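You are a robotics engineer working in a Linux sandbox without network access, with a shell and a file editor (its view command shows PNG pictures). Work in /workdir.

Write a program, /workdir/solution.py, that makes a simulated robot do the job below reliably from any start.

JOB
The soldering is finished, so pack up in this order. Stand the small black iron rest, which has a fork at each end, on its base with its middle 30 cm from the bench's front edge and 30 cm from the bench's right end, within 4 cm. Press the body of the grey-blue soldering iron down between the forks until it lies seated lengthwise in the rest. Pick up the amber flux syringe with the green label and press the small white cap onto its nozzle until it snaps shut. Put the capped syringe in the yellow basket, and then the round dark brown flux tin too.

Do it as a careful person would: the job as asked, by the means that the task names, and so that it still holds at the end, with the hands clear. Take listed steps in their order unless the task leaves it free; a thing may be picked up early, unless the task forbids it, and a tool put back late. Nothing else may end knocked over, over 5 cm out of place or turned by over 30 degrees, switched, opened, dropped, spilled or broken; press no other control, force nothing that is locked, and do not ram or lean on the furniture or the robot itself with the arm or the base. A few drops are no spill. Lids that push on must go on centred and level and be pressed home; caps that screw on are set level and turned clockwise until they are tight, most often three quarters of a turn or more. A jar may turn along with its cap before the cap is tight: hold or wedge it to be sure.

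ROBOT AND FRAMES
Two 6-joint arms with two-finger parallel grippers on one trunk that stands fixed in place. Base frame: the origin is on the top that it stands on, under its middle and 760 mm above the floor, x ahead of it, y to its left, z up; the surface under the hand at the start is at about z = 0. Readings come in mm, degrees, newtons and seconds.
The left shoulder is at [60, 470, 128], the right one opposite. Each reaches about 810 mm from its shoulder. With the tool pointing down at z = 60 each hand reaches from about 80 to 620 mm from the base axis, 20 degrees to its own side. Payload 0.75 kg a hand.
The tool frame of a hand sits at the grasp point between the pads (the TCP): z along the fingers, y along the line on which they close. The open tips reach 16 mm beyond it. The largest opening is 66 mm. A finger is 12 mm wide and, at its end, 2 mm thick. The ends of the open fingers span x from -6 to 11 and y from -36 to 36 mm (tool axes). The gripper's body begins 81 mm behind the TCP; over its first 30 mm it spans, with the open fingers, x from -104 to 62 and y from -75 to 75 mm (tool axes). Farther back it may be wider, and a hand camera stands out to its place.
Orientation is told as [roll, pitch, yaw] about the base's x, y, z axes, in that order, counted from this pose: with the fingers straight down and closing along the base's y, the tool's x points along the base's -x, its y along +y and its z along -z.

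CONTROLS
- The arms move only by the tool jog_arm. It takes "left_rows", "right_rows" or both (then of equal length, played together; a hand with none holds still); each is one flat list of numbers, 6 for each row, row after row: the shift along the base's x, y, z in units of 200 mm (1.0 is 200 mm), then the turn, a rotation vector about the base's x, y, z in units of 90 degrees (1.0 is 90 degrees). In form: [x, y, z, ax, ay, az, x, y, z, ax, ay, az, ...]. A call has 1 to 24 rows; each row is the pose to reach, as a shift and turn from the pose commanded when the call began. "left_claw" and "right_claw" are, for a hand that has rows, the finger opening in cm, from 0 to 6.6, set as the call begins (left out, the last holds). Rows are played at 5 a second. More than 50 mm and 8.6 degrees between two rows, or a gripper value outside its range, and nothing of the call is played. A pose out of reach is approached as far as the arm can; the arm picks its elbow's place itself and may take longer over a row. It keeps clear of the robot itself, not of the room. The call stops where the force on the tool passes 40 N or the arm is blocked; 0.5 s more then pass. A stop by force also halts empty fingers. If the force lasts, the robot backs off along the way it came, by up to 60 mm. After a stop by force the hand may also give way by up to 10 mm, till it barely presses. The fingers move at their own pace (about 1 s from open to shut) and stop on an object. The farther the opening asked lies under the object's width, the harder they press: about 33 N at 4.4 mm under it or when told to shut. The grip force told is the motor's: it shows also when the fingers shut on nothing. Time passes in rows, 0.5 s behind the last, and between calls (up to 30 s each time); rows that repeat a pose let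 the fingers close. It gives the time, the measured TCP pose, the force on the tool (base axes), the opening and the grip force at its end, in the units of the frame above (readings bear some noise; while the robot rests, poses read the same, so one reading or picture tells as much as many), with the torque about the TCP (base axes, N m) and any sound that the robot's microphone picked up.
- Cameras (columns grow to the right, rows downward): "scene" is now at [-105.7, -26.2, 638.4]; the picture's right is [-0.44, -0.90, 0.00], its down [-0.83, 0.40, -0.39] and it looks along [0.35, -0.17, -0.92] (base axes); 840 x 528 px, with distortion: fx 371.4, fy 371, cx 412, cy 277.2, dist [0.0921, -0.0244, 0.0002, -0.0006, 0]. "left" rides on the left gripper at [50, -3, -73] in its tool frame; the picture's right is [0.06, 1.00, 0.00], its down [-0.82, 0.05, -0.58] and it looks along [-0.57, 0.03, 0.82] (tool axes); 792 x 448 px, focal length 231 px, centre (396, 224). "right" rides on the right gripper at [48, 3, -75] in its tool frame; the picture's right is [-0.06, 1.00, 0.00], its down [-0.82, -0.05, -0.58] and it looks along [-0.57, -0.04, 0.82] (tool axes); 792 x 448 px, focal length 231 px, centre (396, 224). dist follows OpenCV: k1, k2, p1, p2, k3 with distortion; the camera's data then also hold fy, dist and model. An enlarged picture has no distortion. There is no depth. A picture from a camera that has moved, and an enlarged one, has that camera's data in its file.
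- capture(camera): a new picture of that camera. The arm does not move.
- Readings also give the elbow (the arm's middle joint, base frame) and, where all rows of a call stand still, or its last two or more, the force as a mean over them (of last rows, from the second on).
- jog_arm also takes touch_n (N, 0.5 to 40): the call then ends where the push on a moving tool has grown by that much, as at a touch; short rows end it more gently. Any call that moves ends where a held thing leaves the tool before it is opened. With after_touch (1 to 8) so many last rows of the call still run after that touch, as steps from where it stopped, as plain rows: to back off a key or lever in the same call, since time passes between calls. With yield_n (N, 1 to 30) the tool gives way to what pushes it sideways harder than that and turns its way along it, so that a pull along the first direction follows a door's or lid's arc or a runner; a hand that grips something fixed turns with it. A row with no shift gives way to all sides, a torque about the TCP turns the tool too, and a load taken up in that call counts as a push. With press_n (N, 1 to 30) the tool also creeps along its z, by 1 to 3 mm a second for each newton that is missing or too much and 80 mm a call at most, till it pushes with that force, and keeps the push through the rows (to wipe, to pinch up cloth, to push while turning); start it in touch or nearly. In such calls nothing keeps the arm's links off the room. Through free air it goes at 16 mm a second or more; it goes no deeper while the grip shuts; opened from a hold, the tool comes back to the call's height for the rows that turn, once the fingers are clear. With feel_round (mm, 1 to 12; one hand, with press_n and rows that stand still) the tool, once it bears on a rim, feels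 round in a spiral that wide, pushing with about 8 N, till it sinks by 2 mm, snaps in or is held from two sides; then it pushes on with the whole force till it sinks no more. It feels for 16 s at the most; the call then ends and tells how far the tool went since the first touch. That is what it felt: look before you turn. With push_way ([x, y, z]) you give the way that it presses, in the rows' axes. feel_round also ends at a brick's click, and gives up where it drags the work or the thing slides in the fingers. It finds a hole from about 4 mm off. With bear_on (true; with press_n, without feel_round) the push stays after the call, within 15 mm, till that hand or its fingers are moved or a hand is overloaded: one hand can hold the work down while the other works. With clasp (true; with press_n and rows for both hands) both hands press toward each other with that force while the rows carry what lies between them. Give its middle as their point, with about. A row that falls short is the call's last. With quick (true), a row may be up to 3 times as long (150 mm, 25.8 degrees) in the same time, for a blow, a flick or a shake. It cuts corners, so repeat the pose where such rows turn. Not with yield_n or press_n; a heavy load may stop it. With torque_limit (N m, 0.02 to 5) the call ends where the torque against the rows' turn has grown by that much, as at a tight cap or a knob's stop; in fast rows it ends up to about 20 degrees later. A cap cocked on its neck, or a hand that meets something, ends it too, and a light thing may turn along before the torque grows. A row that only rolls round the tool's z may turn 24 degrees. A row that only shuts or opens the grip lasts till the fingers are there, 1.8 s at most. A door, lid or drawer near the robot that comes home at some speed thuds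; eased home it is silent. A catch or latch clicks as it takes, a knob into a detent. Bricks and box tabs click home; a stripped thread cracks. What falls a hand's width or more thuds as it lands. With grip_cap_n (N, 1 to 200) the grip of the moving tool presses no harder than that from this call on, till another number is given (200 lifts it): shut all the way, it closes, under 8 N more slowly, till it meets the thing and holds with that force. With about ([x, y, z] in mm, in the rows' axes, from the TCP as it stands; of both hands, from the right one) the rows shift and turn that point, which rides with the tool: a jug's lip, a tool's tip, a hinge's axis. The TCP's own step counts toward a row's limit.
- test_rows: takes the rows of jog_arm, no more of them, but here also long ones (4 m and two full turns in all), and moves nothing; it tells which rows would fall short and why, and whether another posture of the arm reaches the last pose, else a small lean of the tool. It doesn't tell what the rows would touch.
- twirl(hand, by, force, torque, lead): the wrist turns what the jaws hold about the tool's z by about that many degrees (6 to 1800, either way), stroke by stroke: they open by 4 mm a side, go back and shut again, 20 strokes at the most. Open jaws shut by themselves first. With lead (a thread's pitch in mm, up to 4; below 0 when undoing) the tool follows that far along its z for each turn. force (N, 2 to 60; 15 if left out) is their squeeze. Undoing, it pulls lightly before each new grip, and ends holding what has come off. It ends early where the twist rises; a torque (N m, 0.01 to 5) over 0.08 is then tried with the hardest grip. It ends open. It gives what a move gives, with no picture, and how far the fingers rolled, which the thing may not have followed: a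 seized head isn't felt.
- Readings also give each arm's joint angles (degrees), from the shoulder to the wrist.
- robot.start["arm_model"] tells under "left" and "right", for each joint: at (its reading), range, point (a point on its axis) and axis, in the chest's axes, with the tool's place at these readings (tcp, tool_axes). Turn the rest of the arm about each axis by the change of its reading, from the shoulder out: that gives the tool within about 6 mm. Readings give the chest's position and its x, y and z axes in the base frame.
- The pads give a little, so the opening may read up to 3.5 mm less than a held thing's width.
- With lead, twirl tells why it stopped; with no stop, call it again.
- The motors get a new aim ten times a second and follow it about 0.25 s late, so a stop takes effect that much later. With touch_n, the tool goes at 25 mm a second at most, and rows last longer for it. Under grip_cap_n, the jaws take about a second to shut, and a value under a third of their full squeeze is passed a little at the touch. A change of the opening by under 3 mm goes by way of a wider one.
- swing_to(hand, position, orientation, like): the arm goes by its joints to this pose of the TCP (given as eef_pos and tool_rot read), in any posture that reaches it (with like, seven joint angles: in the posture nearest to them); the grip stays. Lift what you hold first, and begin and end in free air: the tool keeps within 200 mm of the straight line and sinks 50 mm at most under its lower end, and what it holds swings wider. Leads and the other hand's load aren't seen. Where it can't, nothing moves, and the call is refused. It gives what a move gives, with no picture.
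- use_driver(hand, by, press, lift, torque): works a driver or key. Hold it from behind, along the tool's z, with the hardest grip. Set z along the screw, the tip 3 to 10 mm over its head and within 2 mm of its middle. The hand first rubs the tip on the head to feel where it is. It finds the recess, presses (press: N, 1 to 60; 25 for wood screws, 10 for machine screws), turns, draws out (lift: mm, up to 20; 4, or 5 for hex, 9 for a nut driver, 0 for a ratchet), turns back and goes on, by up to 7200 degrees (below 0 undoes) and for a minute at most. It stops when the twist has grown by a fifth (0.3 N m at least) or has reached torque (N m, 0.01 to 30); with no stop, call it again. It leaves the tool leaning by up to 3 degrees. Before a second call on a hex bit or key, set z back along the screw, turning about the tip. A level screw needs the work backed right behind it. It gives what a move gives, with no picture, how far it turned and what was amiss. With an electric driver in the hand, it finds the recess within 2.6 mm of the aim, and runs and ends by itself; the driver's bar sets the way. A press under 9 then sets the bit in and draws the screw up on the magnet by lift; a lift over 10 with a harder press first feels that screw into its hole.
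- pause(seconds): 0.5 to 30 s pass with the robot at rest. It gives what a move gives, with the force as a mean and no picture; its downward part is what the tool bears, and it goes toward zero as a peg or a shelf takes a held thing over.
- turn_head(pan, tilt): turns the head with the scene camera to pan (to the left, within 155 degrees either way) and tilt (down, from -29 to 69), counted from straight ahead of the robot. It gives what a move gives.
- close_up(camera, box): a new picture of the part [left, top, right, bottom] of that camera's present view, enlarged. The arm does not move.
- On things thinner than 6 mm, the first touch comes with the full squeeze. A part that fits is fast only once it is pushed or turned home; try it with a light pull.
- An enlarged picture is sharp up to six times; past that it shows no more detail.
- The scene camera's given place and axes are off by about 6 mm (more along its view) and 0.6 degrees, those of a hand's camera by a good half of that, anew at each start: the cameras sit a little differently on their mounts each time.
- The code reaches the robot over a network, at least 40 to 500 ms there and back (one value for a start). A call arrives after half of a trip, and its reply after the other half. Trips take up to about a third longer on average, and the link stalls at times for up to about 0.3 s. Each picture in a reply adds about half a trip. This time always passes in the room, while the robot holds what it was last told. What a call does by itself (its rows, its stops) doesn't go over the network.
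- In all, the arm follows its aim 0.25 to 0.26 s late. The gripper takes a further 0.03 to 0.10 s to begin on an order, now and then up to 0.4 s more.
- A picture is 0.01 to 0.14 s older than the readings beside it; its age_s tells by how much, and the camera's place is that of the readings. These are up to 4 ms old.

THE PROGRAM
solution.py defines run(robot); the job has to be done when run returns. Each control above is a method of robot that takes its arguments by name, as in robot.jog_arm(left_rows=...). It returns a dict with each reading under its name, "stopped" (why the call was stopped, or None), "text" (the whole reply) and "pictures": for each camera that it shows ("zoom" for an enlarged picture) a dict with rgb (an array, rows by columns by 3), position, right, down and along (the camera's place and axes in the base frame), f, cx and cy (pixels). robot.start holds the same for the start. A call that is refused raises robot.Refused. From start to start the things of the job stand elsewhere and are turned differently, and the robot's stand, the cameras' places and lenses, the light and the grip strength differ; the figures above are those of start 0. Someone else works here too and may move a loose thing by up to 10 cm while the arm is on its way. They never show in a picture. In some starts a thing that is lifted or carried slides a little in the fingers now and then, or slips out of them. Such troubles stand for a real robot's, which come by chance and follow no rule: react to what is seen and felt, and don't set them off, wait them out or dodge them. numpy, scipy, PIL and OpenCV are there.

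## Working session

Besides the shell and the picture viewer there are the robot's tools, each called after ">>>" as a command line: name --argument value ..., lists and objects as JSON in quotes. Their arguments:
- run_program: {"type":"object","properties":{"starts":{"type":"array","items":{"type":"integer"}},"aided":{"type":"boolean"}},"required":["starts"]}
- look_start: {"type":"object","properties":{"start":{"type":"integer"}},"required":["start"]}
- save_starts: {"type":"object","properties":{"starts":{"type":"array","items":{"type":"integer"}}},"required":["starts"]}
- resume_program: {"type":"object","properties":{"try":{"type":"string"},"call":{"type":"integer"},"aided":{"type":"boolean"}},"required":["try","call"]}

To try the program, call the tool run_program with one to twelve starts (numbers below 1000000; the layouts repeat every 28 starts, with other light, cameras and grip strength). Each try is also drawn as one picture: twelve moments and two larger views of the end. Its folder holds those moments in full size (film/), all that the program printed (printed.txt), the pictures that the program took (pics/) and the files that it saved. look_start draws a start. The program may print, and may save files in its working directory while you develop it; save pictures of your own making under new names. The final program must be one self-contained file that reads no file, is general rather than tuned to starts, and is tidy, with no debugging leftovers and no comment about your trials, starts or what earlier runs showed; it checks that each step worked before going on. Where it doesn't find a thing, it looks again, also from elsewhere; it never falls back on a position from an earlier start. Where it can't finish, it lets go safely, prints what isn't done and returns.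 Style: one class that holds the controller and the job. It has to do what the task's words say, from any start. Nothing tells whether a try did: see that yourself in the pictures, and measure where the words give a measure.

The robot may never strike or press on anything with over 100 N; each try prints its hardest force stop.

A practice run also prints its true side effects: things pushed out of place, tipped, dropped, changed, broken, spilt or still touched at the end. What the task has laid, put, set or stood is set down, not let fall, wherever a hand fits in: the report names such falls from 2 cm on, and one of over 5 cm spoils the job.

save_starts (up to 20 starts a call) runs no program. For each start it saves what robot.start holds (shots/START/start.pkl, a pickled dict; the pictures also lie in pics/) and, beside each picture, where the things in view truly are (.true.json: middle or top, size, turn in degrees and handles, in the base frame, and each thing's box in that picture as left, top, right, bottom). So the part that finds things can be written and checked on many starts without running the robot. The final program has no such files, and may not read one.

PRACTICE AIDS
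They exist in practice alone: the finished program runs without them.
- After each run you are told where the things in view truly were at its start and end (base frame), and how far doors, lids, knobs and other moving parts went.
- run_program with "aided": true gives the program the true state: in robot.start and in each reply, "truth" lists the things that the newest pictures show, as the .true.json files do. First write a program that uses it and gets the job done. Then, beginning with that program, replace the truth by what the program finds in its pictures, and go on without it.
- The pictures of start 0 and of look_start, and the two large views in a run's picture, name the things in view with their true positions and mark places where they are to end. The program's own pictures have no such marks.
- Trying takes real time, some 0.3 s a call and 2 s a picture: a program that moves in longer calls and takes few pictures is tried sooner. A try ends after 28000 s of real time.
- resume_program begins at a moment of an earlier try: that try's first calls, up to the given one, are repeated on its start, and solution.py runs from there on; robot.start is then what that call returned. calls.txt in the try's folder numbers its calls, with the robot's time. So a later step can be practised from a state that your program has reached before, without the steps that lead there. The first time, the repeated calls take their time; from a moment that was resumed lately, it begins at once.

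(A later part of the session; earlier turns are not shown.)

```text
truly, at the end (base frame, mm): soldering iron rest middle [236.0, -223.0, 14.0], turned -140.0 degrees; repair bench top [294.0, 117.0, 0.0], turned -90.0 degrees; cordless soldering iron middle [227.0, -228.0, 27.0], turned -141.0 degrees; iron rest top [231.0, -227.0, 18.0], turned -140.0 degrees; flux syringe middle [270.0, 144.0, 36.0], turned -165.0 degrees; yellow basket middle [275.0, 120.0, 47.0], turned -90.0 degrees; burnt flux tin middle [279.0, 189.0, 30.0], turned 2.0 degrees; charging board middle [280.0, -370.0, 3.0], turned -90.0 degrees; red opened phone middle [260.0, 300.0, 4.0], turned 0.0 degrees; long tweezers middle [294.0, 196.0, 98.0], turned -92.0 degrees; soldering iron power button middle [279.0, -186.0, 36.0], slid to -0.0 (shut 0.0, open 2.0); yellow tester screwdriver middle [408.0, 471.0, 9.0], turned 40.0 degrees; syringe cap middle [232.0, 132.0, 66.0], turned 136.0 degrees; dark rubber block middle [276.0, 115.0, 101.0], turned -87.0 degrees; blue pry tool middle [254.0, 144.0, 9.0], turned -89.0 degrees; charger power button middle [427.0, -282.0, 25.0], slid to -0.0 (shut 0.0, open 2.0)
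truly, parts that move: power bank button slides from 0 (shut) to 2 (open) mm: -0 at the start, -0 to -0 on the way, -0 at the end; charger power button slides from 0 (shut) to 2 (open) mm: -0 at the start, -0 to -0 on the way, -0 at the end; soldering iron power button slides from 0 (shut) to 2 (open) mm: -0 at the start, -0 to -0 on the way, -0 at the end; hot plate dial turns from -50 (shut) to 50 (open) degrees: -50 at the start, -50 to -50 on the way, -50 at the end; charger lid turns from 0 (shut) to 105 (open) degrees: -0 at the start, -0 to -0 on the way, -0 at the end; hot plate power button slides from 0 (shut) to 2 (open) mm: -0 at the start, -0 to -0 on the way, -0 at the end; left phone screw turns from 0 (shut) to 1080 (open) degrees: 1080 at the start, 1080 to 1080 on the way, 1080 at the end; right phone screw turns from 0 (shut) to 1080 (open) degrees: 1080 at the start, 1080 to 1080 on the way, 1080 at the end
Looking again, because the tin is not where it was

start 114: the program ran to its end; ended at 560 s after 254 calls; force stops 0; side effects: none; picture: runs/034_start114/film.png
truly, at the start (base frame, mm): soldering iron rest middle [300.0, -201.0, 14.0], turned 133.0 degrees; repair bench top [294.0, 67.0, 0.0], turned -90.0 degrees; cordless soldering iron middle [62.0, -323.0, 9.0], turned 166.0 degrees; iron rest top [296.0, -197.0, 18.0], turned 133.0 degrees; flux syringe middle [121.0, -216.0, 9.0], turned -81.0 degrees; yellow basket middle [275.0, 70.0, 47.0], turned -90.0 degrees; burnt flux tin middle [4.0, -117.0, 5.0], turned 170.0 degrees; power bank button middle [364.0, -445.0, 19.0], slid to -0.0 (shut 0.0, open 2.0); charging board middle [280.0, -420.0, 3.0], turned -90.0 degrees; yellow tester screwdriver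 middle [408.0, 421.0, 9.0], turned 40.0 degrees; wireless power bank middle [445.0, -420.0, 9.0], turned -90.0 degrees; charger power button middle [427.0, -332.0, 25.0], slid to -0.0 (shut 0.0, open 2.0); blue rear housing middle [426.0, 540.0, 10.0], turned 48.0 degrees; black SIM tray middle [461.0, 430.0, 3.0], turned 118.0 degrees; green precision screwdriver middle [475.0, 371.0, 10.0], turned -6.0 degrees; charger lid middle [486.0, -299.0, 33.0], turned to -0.0 degrees (shut 0.0, open 105.0)
truly, at the end (base frame, mm): soldering iron rest middle [236.0, -272.0, 14.0], turned 133.0 degrees; repair bench top [294.0, 67.0, 0.0], turned -90.0 degrees; cordless soldering iron middle [228.0, -264.0, 27.0], turned 132.0 degrees; iron rest top [231.0, -268.0, 18.0], turned 133.0 degrees; flux syringe middle [270.0, 132.0, 37.0], turned -174.0 degrees; yellow basket middle [274.0, 70.0, 47.0], turned -90.0 degrees; burnt flux tin middle [283.0, 95.0, 30.0], turned -177.0 degrees; soldering iron power button middle [273.0, -314.0, 36.0], slid to -0.0 (shut 0.0, open 2.0); charging board middle [280.0, -420.0, 3.0], turned -90.0 degrees; red opened phone middle [260.0, 250.0, 4.0], turned 0.0 degrees; power bank button middle [364.0, -445.0, 19.0], slid to -0.0 (shut 0.0, open 2.0); yellow tester screwdriver middle [408.0, 421.0, 9.0], turned 40.0 degrees; long tweezers middle [294.0, 146.0, 98.0], turned -92.0 degrees; syringe cap middle [231.0, 136.0, 68.0], turned 88.0 degrees; charger power button middle [427.0, -332.0, 25.0], slid to -0.0 (shut 0.0, open 2.0); wireless power bank middle [445.0, -420.0, 9.0], turned -90.0 degrees
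truly, parts that move: power bank button slides from 0 (shut) to 2 (open) mm: -0 at the start, -0 to -0 on the way, -0 at the end; charger power button slides from 0 (shut) to 2 (open) mm: -0 at the start, -0 to -0 on the way, -0 at the end; charger lid turns from 0 (shut) to 105 (open) degrees: -0 at the start, -0 to -0 on the way, -0 at the end; hot plate power button slides from 0 (shut) to 2 (open) mm: -0 at the start, -0 to -0 on the way, -0 at the end; soldering iron power button slides from 0 (shut) to 2 (open) mm: -0 at the start, -0 to -0 on the way, -0 at the end; hot plate dial turns from -50 (shut) to 50 (open) degrees: -50 at the start, -50 to -50 on the way, -50 at the end

start 115: the program ran to its end; ended at 607 s after 288 calls; force stops 0; side effects: none; picture: runs/034_start115/film.png
truly, at the start (base frame, mm): soldering iron rest middle [317.0, -145.0, 14.0], turned -31.0 degrees; repair bench top [294.0, 118.0, 0.0], turned -90.0 degrees; cordless soldering iron middle [26.0, -193.0, 9.0], turned 94.0 degrees; iron rest top [322.0, -148.0, 18.0], turned -31.0 degrees; flux syringe middle [121.0, -166.0, 9.0], turned -81.0 degrees; yellow basket middle [274.0, 120.0, 47.0], turned -90.0 degrees; burnt flux tin middle [113.0, -42.0, 5.0], turned -107.0 degrees; power bank button middle [364.0, -395.0, 19.0], slid to -0.0 (shut 0.0, open 2.0); yellow tester screwdriver middle [408.0, 471.0, 9.0], turned 40.0 degrees; charging board middle [280.0, -370.0, 3.0], turned -90.0 degrees; charger power button middle [427.0, -282.0, 25.0], slid to -0.0 (shut 0.0, open 2.0); wireless power bank middle [445.0, -370.0, 9.0], turned -90.0 degrees; green precision screwdriver middle [475.0, 421.0, 10.0], turned -6.0 degrees; black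 SIM tray middle [461.0, 480.0, 3.0], turned 118.0 degrees; blue rear housing middle [426.0, 590.0, 10.0], turned 48.0 degrees; charger lid middle [487.0, -249.0, 33.0], turned to -0.0 degrees (shut 0.0, open 105.0)
truly, at the end (base frame, mm): soldering iron rest middle [238.0, -218.0, 14.0], turned -32.0 degrees; repair bench top [294.0, 118.0, 0.0], turned -90.0 degrees; cordless soldering iron middle [246.0, -224.0, 27.0], turned -32.0 degrees; iron rest top [243.0, -221.0, 18.0], turned -32.0 degrees; flux syringe middle [271.0, 150.0, 15.0], turned 152.0 degrees; yellow basket middle [275.0, 120.0, 47.0], turned -90.0 degrees; burnt flux tin middle [276.0, 197.0, 29.0], turned -167.0 degrees; red opened phone middle [260.0, 300.0, 4.0], turned 0.0 degrees; charging board middle [280.0, -370.0, 3.0], turned -90.0 degrees; long tweezers middle [294.0, 196.0, 98.0], turned -92.0 degrees; soldering iron power button middle [189.0, -188.0, 36.0], slid to -0.0 (shut 0.0, open 2.0); yellow tester screwdriver middle [408.0, 471.0, 9.0], turned 40.0 degrees; dark rubber block middle [277.0, 115.0, 101.0], turned -88.0 degrees; blue pry tool middle [246.0, 147.0, 9.0], turned -93.0 degrees; charger power button middle [427.0, -282.0, 25.0], slid to -0.0 (shut 0.0, open 2.0); wireless power bank middle [445.0, -370.0, 9.0], turned -90.0 degrees
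truly, parts that move: power bank button slides from 0 (shut) to 2 (open) mm: -0 at the start, -0 to -0 on the way, -0 at the end; charger power button slides from 0 (shut) to 2 (open) mm: -0 at the start, -0 to -0 on the way, -0 at the end; charger lid turns from 0 (shut) to 105 (open) degrees: -0 at the start, -0 to -0 on the way, -0 at the end; left phone screw turns from 0 (shut) to 1080 (open) degrees: 1080 at the start, 1080 to 1080 on the way, 1080 at the end; soldering iron power button slides from 0 (shut) to 2 (open) mm: -0 at the start, -0 to -0 on the way, -0 at the end; hot plate dial turns from -50 (shut) to 50 (open) degrees: -50 at the start, -50 to -50 on the way, -50 at the end; hot plate power button slides from 0 (shut) to 2 (open) mm: -0 at the start, -0 to -0 on the way, -0 at the end
Looking again, because the iron has not gone between the forks

start 116: the program ran to its end; ended at 464 s after 235 calls; force stops 0; side effects: none; picture: runs/034_start116/film.png
truly, at the start (base frame, mm): soldering iron rest middle [315.0, -252.0, 14.0], turned -57.0 degrees; repair bench top [294.0, 118.0, 0.0], turned -90.0 degrees; cordless soldering iron middle [62.0, -297.0, 9.0], turned -87.0 degrees; iron rest top [318.0, -257.0, 18.0], turned -57.0 degrees; flux syringe middle [121.0, -166.0, 9.0], turned -81.0 degrees; yellow basket middle [274.0, 120.0, 47.0], turned -90.0 degrees; burnt flux tin middle [34.0, 91.0, 5.0], turned 162.0 degrees; yellow tester screwdriver middle [408.0, 471.0, 9.0], turned 40.0 degrees; green precision screwdriver middle [475.0, 421.0, 10.0], turned -6.0 degrees; power bank button middle [364.0, -395.0, 19.0], slid to -0.0 (shut 0.0, open 2.0); yellow precision screwdriver middle [471.0, 465.0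, 10.0], turned -156.0 degrees; black SIM tray middle [461.0, 480.0, 3.0], turned 118.0 degrees; thin grey flex strip middle [470.0, 400.0, 3.0], turned -16.0 degrees; blue rear housing middle [426.0, 590.0, 10.0], turned 48.0 degrees; silver SIM tray middle [512.0, 438.0, 3.0], turned -134.0 degrees; blue repair mat middle [499.0, 474.0, 5.0], turned -90.0 degrees
truly, at the end (base frame, mm): soldering iron rest middle [239.0, -223.0, 14.0], turned -53.0 degrees; repair bench top [294.0, 118.0, 0.0], turned -90.0 degrees; cordless soldering iron middle [245.0, -230.0, 27.0], turned -53.0 degrees; iron rest top [243.0, -228.0, 18.0], turned -53.0 degrees; flux syringe middle [269.0, 158.0, 37.0], turned 171.0 degrees; yellow basket middle [274.0, 120.0, 47.0], turned -90.0 degrees; burnt flux tin middle [282.0, 189.0, 29.0], turned -3.0 degrees; charging board middle [280.0, -370.0, 3.0], turned -90.0 degrees; red opened phone middle [260.0, 300.0, 4.0], turned 0.0 degrees; long tweezers middle [292.0, 196.0, 98.0], turned -91.0 degrees; syringe cap middle [231.0, 164.0, 68.0], turned -99.0 degrees; soldering iron power button middle [204.0, -176.0, 36.0], slid to -0.0 (shut 0.0, open 2.0); yellow tester screwdriver middle [408.0, 471.0, 9.0], turned 40.0 degrees; dark rubber block middle [275.0, 116.0, 101.0], turned -86.0 degrees; charger power button middle [427.0, -282.0, 25.0], slid to -0.0 (shut 0.0, open 2.0); blue pry tool middle [258.0, 144.0, 9.0], turned -89.0 degrees
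truly, parts that move: power bank button slides from 0 (shut) to 2 (open) mm: -0 at the start, -0 to -0 on the way, -0 at the end; left phone screw turns from 0 (shut) to 1080 (open) degrees: 1080 at the start, 1080 to 1080 on the way, 1080 at the end; soldering iron power button slides from 0 (shut) to 2 (open) mm: -0 at the start, -0 to -0 on the way, -0 at the end; charger power button slides from 0 (shut) to 2 (open) mm: -0 at the start, -0 to -0 on the way, -0 at the end; hot plate dial turns from -50 (shut) to 50 (open) degrees: -50 at the start, -50 to -50 on the way, -50 at the end; charger lid turns from 0 (shut) to 105 (open) degrees: -0 at the start, -0 to -0 on the way, -0 at the end
Looking again, because the rest is not where it was

start 117: the program ran to its end; ended at 1423 s after 587 calls; force stops 0; side effects: none; picture: runs/034_start117/film.png
truly, at the start (base frame, mm): soldering iron rest middle [230.0, -236.0, 14.0], turned 88.0 degrees; cordless soldering iron middle [-85.0, -354.0, 9.0], turned 14.0 degrees; iron rest top [230.0, -230.0, 18.0], turned 88.0 degrees; flux syringe middle [21.0, -266.0, 9.0], turned -81.0 degrees; yellow basket middle [174.0, 20.0, 47.0], turned -90.0 degrees; burnt flux tin middle [-93.0, -105.0, 5.0], turned 144.0 degrees; charger lid middle [387.0, -349.0, 33.0], turned to -0.0 degrees (shut 0.0, open 105.0); charger power button middle [327.0, -382.0, 25.0], slid to -0.0 (shut 0.0, open 2.0); battery charger plug middle [540.0, -430.0, 110.0], turned -90.0 degrees; battery charger middle [375.0, -350.0, 14.0], turned -90.0 degrees; black and silver mid-frame middle [399.0, 469.0, 5.0], turned -26.0 degrees; screen hot plate plug middle [540.0, -260.0, 110.0], turned -90.0 degrees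; blue rear housing middle [326.0, 490.0, 10.0], turned 48.0 degrees; short blue charging board middle [424.0, 526.0, 4.0], turned 121.0 degrees; green antenna board middle [435.0, 513.0, 3.0], turned 6.0 degrees; yellow precision screwdriver middle [371.0, 365.0, 10.0], turned -156.0 degrees
truly, at the end (base frame, mm): soldering iron rest middle [139.0, -320.0, 14.0], turned -47.0 degrees; repair bench top [194.0, 17.0, 0.0], turned -90.0 degrees; cordless soldering iron middle [145.0, -326.0, 27.0], turned -47.0 degrees; iron rest top [143.0, -324.0, 18.0], turned -47.0 degrees; flux syringe middle [169.0, 44.0, 35.0], turned -158.0 degrees; yellow basket middle [175.0, 20.0, 47.0], turned -90.0 degrees; burnt flux tin middle [184.0, 87.0, 30.0], turned 177.0 degrees; yellow tester screwdriver middle [308.0, 371.0, 9.0], turned 40.0 degrees; charger power button middle [327.0, -382.0, 25.0], slid to -0.0 (shut 0.0, open 2.0); green precision screwdriver middle [375.0, 321.0, 10.0], turned -6.0 degrees; power bank button middle [264.0, -495.0, 19.0], slid to -0.0 (shut 0.0, open 2.0); soldering iron power button middle [99.0, -276.0, 36.0], slid to -0.0 (shut 0.0, open 2.0); charger lid middle [387.0, -349.0, 33.0], turned to -0.0 degrees (shut 0.0, open 105.0); charging board middle [180.0, -470.0, 3.0], turned -90.0 degrees; black SIM tray middle [361.0, 380.0, 3.0], turned 118.0 degrees; battery charger middle [375.0, -350.0, 14.0], turned -90.0 degrees
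truly, parts that move: charger lid turns from 0 (shut) to 105 (open) degrees: -0 at the start, -0 to -0 on the way, -0 at the end; charger power button slides from 0 (shut) to 2 (open) mm: -0 at the start, -0 to -0 on the way, -0 at the end; hot plate dial turns from -50 (shut) to 50 (open) degrees: -50 at the start, -50 to -50 on the way, -50 at the end; power bank button slides from 0 (shut) to 2 (open) mm: -0 at the start, -0 to -0 on the way, -0 at the end; left phone screw turns from 0 (shut) to 1080 (open) degrees: 1080 at the start, 1080 to 1080 on the way, 1080 at the end; soldering iron power button slides from 0 (shut) to 2 (open) mm: -0 at the start, -0 to -0 on the way, -0 at the end; hot plate power button slides from 0 (shut) to 2 (open) mm: -0 at the start, -0 to -0 on the way, -0 at the end
Looking again, because the rest is not where it was
Looking again, because the left hand is held up
Looking again, because the left arm was stopped in row 8 (left hand): the held thing left the tool; the commanded pose is now the measured one
Looking again, because the left hand is held up
Looking again, because the left arm was stopped in row 8 (left hand): the held thing left the tool; the commanded pose is now the measured one

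start 118: the program ran to its end; ended at 513 s after 228 calls; force stops 0; side effects: none; picture: runs/034_start118/film.png
truly, at the start (base frame, mm): soldering iron rest middle [365.0, -101.0, 14.0], turned -138.0 degrees; cordless soldering iron middle [110.0, -303.0, 9.0], turned -90.0 degrees; iron rest top [361.0, -105.0, 18.0], turned -138.0 degrees; flux syringe middle [121.0, -166.0, 9.0], turned -81.0 degrees; yellow basket middle [275.0, 120.0, 47.0], turned -90.0 degrees; burnt flux tin middle [146.0, -30.0, 5.0], turned -56.0 degrees; power bank button middle [364.0, -395.0, 19.0], slid to -0.0 (shut 0.0, open 2.0); yellow tester screwdriver middle [408.0, 471.0, 9.0], turned 40.0 degrees; green precision screwdriver middle [475.0, 421.0, 10.0], turned -6.0 degrees; yellow precision screwdriver middle [471.0, 465.0, 10.0], turned -156.0 degrees; black SIM tray middle [461.0, 480.0, 3.0], turned 118.0 degrees; charging board middle [280.0, -370.0, 3.0], turned -90.0 degrees; thin grey flex strip middle [470.0, 400.0, 3.0], turned -16.0 degrees; wireless power bank middle [445.0, -370.0, 9.0], turned -90.0 degrees; blue rear housing middle [426.0, 590.0, 10.0], turned 48.0 degrees; charger power button middle [427.0, -282.0, 25.0], slid to -0.0 (shut 0.0, open 2.0)
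truly, at the end (base frame, mm): soldering iron rest middle [237.0, -221.0, 14.0], turned -138.0 degrees; repair bench top [294.0, 117.0, 0.0], turned -90.0 degrees; cordless soldering iron middle [229.0, -227.0, 27.0], turned -139.0 degrees; iron rest top [233.0, -225.0, 18.0], turned -138.0 degrees; flux syringe middle [270.0, 150.0, 36.0], turned -165.0 degrees; yellow basket middle [275.0, 120.0, 47.0], turned -90.0 degrees; burnt flux tin middle [284.0, 186.0, 30.0], turned 18.0 degrees; red opened phone middle [260.0, 300.0, 4.0], turned 0.0 degrees; charging board middle [280.0, -370.0, 3.0], turned -90.0 degrees; long tweezers middle [294.0, 196.0, 98.0], turned -92.0 degrees; soldering iron power button middle [280.0, -183.0, 36.0], slid to -0.0 (shut 0.0, open 2.0); syringe cap middle [232.0, 139.0, 66.0], turned -74.0 degrees; yellow tester screwdriver middle [408.0, 471.0, 9.0], turned 40.0 degrees; dark rubber block middle [276.0, 116.0, 101.0], turned -87.0 degrees; blue pry tool middle [255.0, 144.0, 9.0], turned -90.0 degrees; charger power button middle [427.0, -282.0, 25.0], slid to -0.0 (shut 0.0, open 2.0)
truly, parts that move: power bank button slides from 0 (shut) to 2 (open) mm: -0 at the start, -0 to -0 on the way, -0 at the end; charger power button slides from 0 (shut) to 2 (open) mm: -0 at the start, -0 to -0 on the way, -0 at the end; soldering iron power button slides from 0 (shut) to 2 (open) mm: -0 at the start, -0 to -0 on the way, -0 at the end; hot plate dial turns from -50 (shut) to 50 (open) degrees: -50 at the start, -50 to -50 on the way, -50 at the end; charger lid turns from 0 (shut) to 105 (open) degrees: -0 at the start, -0 to -0 on the way, -0 at the end; hot plate power button slides from 0 (shut) to 2 (open) mm: -0 at the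 start, -0 to -0 on the way, -0 at the end; right phone screw turns from 0 (shut) to 1080 (open) degrees: 1080 at the start, 1080 to 1080 on the way, 1080 at the end

start 119: the program ran to its end; ended at 543 s after 236 calls; force stops 0; side effects: none; picture: runs/034_start119/film.png
truly, at the start (base frame, mm): soldering iron rest middle [346.0, -171.0, 14.0], turned 83.0 degrees; repair bench top [294.0, 118.0, 0.0], turned -90.0 degrees; cordless soldering iron middle [-8.0, -247.0, 9.0], turned -106.0 degrees; iron rest top [347.0, -165.0, 18.0], turned 83.0 degrees; flux syringe middle [121.0, -166.0, 9.0], turned -81.0 degrees; yellow basket middle [274.0, 120.0, 47.0], turned -90.0 degrees; burnt flux tin middle [52.0, -96.0, 5.0], turned 156.0 degrees; yellow tester screwdriver middle [408.0, 471.0, 9.0], turned 40.0 degrees; green precision screwdriver middle [475.0, 421.0, 10.0], turned -6.0 degrees; black SIM tray middle [461.0, 480.0, 3.0], turned 118.0 degrees; blue rear housing middle [426.0, 590.0, 10.0], turned 48.0 degrees; long tweezers middle [294.0, 196.0, 98.0], turned -92.0 degrees; red opened phone middle [260.0, 300.0, 4.0], turned 0.0 degrees; yellow precision screwdriver middle [471.0, 465.0, 10.0], turned -156.0 degrees; thin grey flex strip middle [470.0, 400.0, 3.0], turned -16.0 degrees; charging board middle [280.0, -370.0, 3.0], turned -90.0 degrees
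truly, at the end (base frame, mm): soldering iron rest middle [235.0, -221.0, 14.0], turned 84.0 degrees; repair bench top [294.0, 118.0, 0.0], turned -90.0 degrees; cordless soldering iron middle [235.0, -213.0, 27.0], turned 84.0 degrees; iron rest top [236.0, -215.0, 18.0], turned 84.0 degrees; flux syringe middle [270.0, 167.0, 37.0], turned -176.0 degrees; yellow basket middle [274.0, 120.0, 47.0], turned -90.0 degrees; burnt flux tin middle [275.0, 196.0, 30.0], turned -168.0 degrees; soldering iron power button middle [228.0, -280.0, 36.0], slid to -0.0 (shut 0.0, open 2.0); charging board middle [280.0, -370.0, 3.0], turned -90.0 degrees; red opened phone middle [260.0, 300.0, 4.0], turned 0.0 degrees; long tweezers middle [294.0, 196.0, 98.0], turned -92.0 degrees; syringe cap middle [231.0, 172.0, 68.0], turned 121.0 degrees; yellow tester screwdriver middle [408.0, 471.0, 9.0], turned 40.0 degrees; dark rubber block middle [276.0, 116.0, 101.0], turned -87.0 degrees; blue pry tool middle [253.0, 144.0, 9.0], turned -86.0 degrees; charger power button middle [427.0, -282.0, 25.0], slid to -0.0 (shut 0.0, open 2.0)
truly, parts that move: power bank button slides from 0 (shut) to 2 (open) mm: -0 at the start, -0 to -0 on the way, -0 at the end; left phone screw turns from 0 (shut) to 1080 (open) degrees: 1080 at the start, 1080 to 1080 on the way, 1080 at the end; soldering iron power button slides from 0 (shut) to 2 (open) mm: -0 at the start, -0 to -0 on the way, -0 at the end; charger power button slides from 0 (shut) to 2 (open) mm: -0 at the start, -0 to -0 on the way, -0 at the end; charger lid turns from 0 (shut) to 105 (open) degrees: -0 at the start, -0 to -0 on the way, -0 at the end; hot plate dial turns from -50 (shut) to 50 (open) degrees: -50 at the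 start, -50 to -50 on the way, -50 at the end; hot plate power button slides from 0 (shut) to 2 (open) mm: -0 at the start, -0 to -0 on the way, -0 at the end

start 120: the program ran to its end; ended at 679 s after 322 calls; force stops 0; side effects: none; picture: runs/034_start120/film.png
truly, at the start (base frame, mm): soldering iron rest middle [296.0, -154.0, 14.0], turned 5.0 degrees; repair bench top [294.0, 67.0, 0.0], turned -90.0 degrees; cordless soldering iron middle [81.0, -313.0, 9.0], turned -18.0 degrees; iron rest top [302.0, -153.0, 18.0], turned 5.0 degrees; flux syringe middle [121.0, -216.0, 9.0], turned -81.0 degrees; yellow basket middle [275.0, 70.0, 47.0], turned -90.0 degrees; burnt flux tin middle [130.0, -64.0, 5.0], turned 16.0 degrees; yellow tester screwdriver middle [408.0, 421.0, 9.0], turned 40.0 degrees; blue rear housing middle [426.0, 540.0, 10.0], turned 48.0 degrees; charger power button middle [427.0, -332.0, 25.0], slid to -0.0 (shut 0.0, open 2.0); power bank button middle [364.0, -445.0, 19.0], slid to -0.0 (shut 0.0, open 2.0); black SIM tray middle [461.0, 430.0, 3.0], turned 118.0 degrees; green precision screwdriver middle [475.0, 371.0, 10.0], turned -6.0 degrees; charging board middle [280.0, -420.0, 3.0], turned -90.0 degrees; yellow precision screwdriver middle [471.0, 415.0, 10.0], turned -156.0 degrees; black and silver mid-frame middle [500.0, 519.0, 5.0], turned -26.0 degrees
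truly, at the end (base frame, mm): soldering iron rest middle [234.0, -271.0, 14.0], turned 19.0 degrees; repair bench top [294.0, 67.0, 0.0], turned -90.0 degrees; cordless soldering iron middle [242.0, -270.0, 27.0], turned 20.0 degrees; iron rest top [240.0, -269.0, 18.0], turned 19.0 degrees; flux syringe middle [270.0, 104.0, 37.0], turned 168.0 degrees; yellow basket middle [275.0, 70.0, 47.0], turned -90.0 degrees; burnt flux tin middle [281.0, 122.0, 28.0], turned 124.0 degrees; soldering iron power button middle [179.0, -293.0, 36.0], slid to -0.0 (shut 0.0, open 2.0); charging board middle [280.0, -420.0, 3.0], turned -90.0 degrees; red opened phone middle [260.0, 250.0, 4.0], turned 0.0 degrees; power bank button middle [364.0, -445.0, 19.0], slid to -0.0 (shut 0.0, open 2.0); yellow tester screwdriver middle [408.0, 421.0, 9.0], turned 40.0 degrees; long tweezers middle [294.0, 146.0, 98.0], turned -92.0 degrees; charger power button middle [427.0, -332.0, 25.0], slid to -0.0 (shut 0.0, open 2.0); syringe cap middle [232.0, 111.0, 67.0], turned -102.0 degrees; green precision screwdriver middle [475.0, 371.0, 10.0], turned -6.0 degrees
truly, parts that move: charger power button slides from 0 (shut) to 2 (open) mm: -0 at the start, -0 to -0 on the way, -0 at the end; power bank button slides from 0 (shut) to 2 (open) mm: -0 at the start, -0 to -0 on the way, -0 at the end; charger lid turns from 0 (shut) to 105 (open) degrees: -0 at the start, -0 to -0 on the way, -0 at the end; soldering iron power button slides from 0 (shut) to 2 (open) mm: -0 at the start, -0 to -0 on the way, -0 at the end; hot plate dial turns from -50 (shut) to 50 (open) degrees: -50 at the start, -50 to -50 on the way, -50 at the end; hot plate power button slides from 0 (shut) to 2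 (open) mm: -0 at the start, -0 to -0 on the way, -0 at the end
Looking again, because the right arm was stopped in row 8 (right hand): the held thing left the tool; the commanded pose is now the measured one
Looking again, because the right hand missed its grip

start 123: the program ran to its end; ended at 1450 s after 718 calls; force stops 0; side effects: flux tin on the floor; picture: runs/034_start123/film.png
truly, at the start (base frame, mm): soldering iron rest middle [207.0, -134.0, 14.0], turned -77.0 degrees; cordless soldering iron middle [-69.0, -308.0, 9.0], turned -62.0 degrees; iron rest top [208.0, -140.0, 18.0], turned -77.0 degrees; flux syringe middle [21.0, -166.0, 9.0], turned -81.0 degrees; yellow basket middle [175.0, 120.0, 47.0], turned -90.0 degrees; yellow precision screwdriver middle [371.0, 465.0, 10.0], turned -156.0 degrees; green precision screwdriver middle [375.0, 421.0, 10.0], turned -6.0 degrees; power bank button middle [264.0, -395.0, 19.0], slid to -0.0 (shut 0.0, open 2.0); silver SIM tray middle [412.0, 437.0, 3.0], turned -134.0 degrees; black SIM tray middle [361.0, 480.0, 3.0], turned 118.0 degrees; blue repair mat middle [399.0, 473.0, 5.0], turned -90.0 degrees; volume key middle [417.0, 508.0, 3.0], turned 86.0 degrees; shield plate middle [426.0, 422.0, 3.0], turned 107.0 degrees; key flex strip middle [437.0, 423.0, 4.0], turned -17.0 degrees; small steel clip middle [419.0, 407.0, 4.0], turned 133.0 degrees; black sensor piece middle [410.0, 398.0, 3.0], turned 36.0 degrees
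truly, at the end (base frame, mm): soldering iron rest middle [141.0, -218.0, 14.0], turned -77.0 degrees; repair bench top [194.0, 117.0, 0.0], turned -90.0 degrees; cordless soldering iron middle [143.0, -228.0, 27.0], turned -77.0 degrees; iron rest top [143.0, -224.0, 18.0], turned -77.0 degrees; flux syringe middle [170.0, 153.0, 37.0], turned 170.0 degrees; yellow basket middle [175.0, 120.0, 47.0], turned -90.0 degrees; power bank button middle [264.0, -395.0, 19.0], slid to -0.0 (shut 0.0, open 2.0); charging board middle [180.0, -370.0, 3.0], turned -90.0 degrees; long tweezers middle [194.0, 196.0, 98.0], turned -92.0 degrees; charger power button middle [327.0, -282.0, 25.0], slid to -0.0 (shut 0.0, open 2.0); red opened phone middle [160.0, 300.0, 4.0], turned 0.0 degrees; yellow tester screwdriver middle [308.0, 471.0, 9.0], turned 40.0 degrees; wireless power bank middle [345.0, -370.0, 9.0], turned -90.0 degrees; green precision screwdriver middle [375.0, 421.0, 10.0], turned -6.0 degrees; dark grey phone middle [370.0, 334.0, 9.0], turned 13.0 degrees; thin grey flex strip middle [370.0, 400.0, 3.0], turned -16.0 degrees
truly, parts that move: power bank button slides from 0 (shut) to 2 (open) mm: -0 at the start, -0 to -0 on the way, -0 at the end; hot plate dial turns from -50 (shut) to 50 (open) degrees: -50 at the start, -50 to -50 on the way, -50 at the end; charger power button slides from 0 (shut) to 2 (open) mm: -0 at the start, -0 to -0 on the way, -0 at the end; charger lid turns from 0 (shut) to 105 (open) degrees: -0 at the start, -0 to -0 on the way, -0 at the end; soldering iron power button slides from 0 (shut) to 2 (open) mm: -0 at the start, -0 to -0 on the way, -0 at the end; hot plate power button slides from 0 (shut) to 2 (open) mm: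 -0 at the start, -0 to -0 on the way, -0 at the end; left phone screw turns from 0 (shut) to 1080 (open) degrees: 1080 at the start, 1080 to 1080 on the way, 1080 at the end
Looking again, because the right arm was stopped in row 9 (right hand): the held thing left the tool; the commanded pose is now the measured one
Looking again, because the right hand missed its grip
Looking again, because the right hand missed its grip
Looking again, because the tin cannot be found
Looking again, because the tin cannot be found
Looking again, because the tin cannot be found
Looking again, because the tin cannot be found
Looking again, because the tin cannot be found
Looking again, because the tin cannot be found
Looking again, because the tin cannot be found
Looking again, because the tin cannot be found
Looking again, because the tin cannot be found
Looking again, because the tin cannot be found
Looking again, because the tin cannot be found
Looking again, because the tin cannot be found
Looking again, because the tin cannot be found
Not done: stowing the tin
```

```bash
cd /workdir && ls && ls runs | tail -20
```

```text
__pycache__
build.sh
dev
mont.py
old
pics
runs
shots
solution.py
src
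start0
tab.py
031_start99
032_start102
032_start105
032_start107
032_start108
032_start109
032_start96
033_start102
034_start110
034_start111
034_start112
034_start113
034_start114
034_start115
034_start116
034_start117
034_start118
034_start119
034_start120
034_start123
```

```bash
cd /workdir && cat build.sh && wc -l src/*.py && cat dev/d.sh && cat dev/ed.py
```

```text
#!/bin/sh
cd /workdir; cat src/p*.py > dev/sol.py
if [ -n "$1" ]; then cat dev/sol.py dev/logger.py $1 > solution.py; else cp dev/sol.py solution.py; fi
python -m pyflakes solution.py 2>/dev/null | grep -v redefinition; python -m py_compile solution.py
  132 src/p0.py
  224 src/p1.py
  282 src/p2.py
  185 src/p3.py
  251 src/p4.py
  204 src/p5.py
  373 src/p6.py
    4 src/p7.py
 1655 total
#!/bin/sh
# d.sh run from to [grep -v pattern]
awk -F'[][ ]' -v a=$2 -v b=$3 '$2>=a && $2<=b' /workdir/runs/$1/dev.txt | grep -v -E "${4:-zzzz}" | sed -E 's/ +/ /g; s/\[ /[/g; s/\.( |\])/\1/g; s/\.0([], ])/\1/g' | cut -c1-${W:-200}
def sub(f, *pairs):
    s = open(f).read()
    for a, b in pairs:
        assert s.count(a) == 1, (f, a, s.count(a))
        s = s.replace(a, b)
    open(f, 'w').write(s)
def method(f, name, text):
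    """replace a whole method (with its decorator) by text"""
    import re
    s = open(f).read()
    m = re.search(r'(    @staticmethod\n)?    def ' + name + r'\(.*?\n(?=\n    (def |@|# -)|\Z|\n\Z|\n\ndef )', s, re.S)
    assert m, name
    text = text.strip('\n')
    s = s[:m.start()] + (text + '\n' + s[m.end():] if text else s[m.end() + 1:])
    open(f, 'w').write(s)
import glob
def anysub(*pairs):
    for a, b in pairs:
        fs = [f for f in sorted(glob.glob('/workdir/src/p*.py')) if a in open(f).read()]
        if len(fs) != 1: print('MISS', len(fs), a[:70]); continue
        sub(fs[0], (a, b))
def wrap(*texts):
    """break the one long line that holds a text before that text, aligned with the innermost open bracket"""
    for before in texts:
        hits = [(f, l) for f in sorted(glob.glob('/workdir/src/p*.py')) for l in open(f).read().split('\n') if len(l) > 120 and before in l]
        if len(hits) != 1: print('MISS', len(hits), before); continue
        f, l = hits[0]; i = l.rindex(before); st = []
        for k, c in enumerate(l[:i]):
            if c in '([{': st.append(k)
            elif c in ')]}' and st: st.pop()
        sub(f, (l, l[:i].rstrip() + '\n' + ' ' * (st[-1] + 1 if st else len(l) - len(l.lstrip())) + l[i:]))
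```

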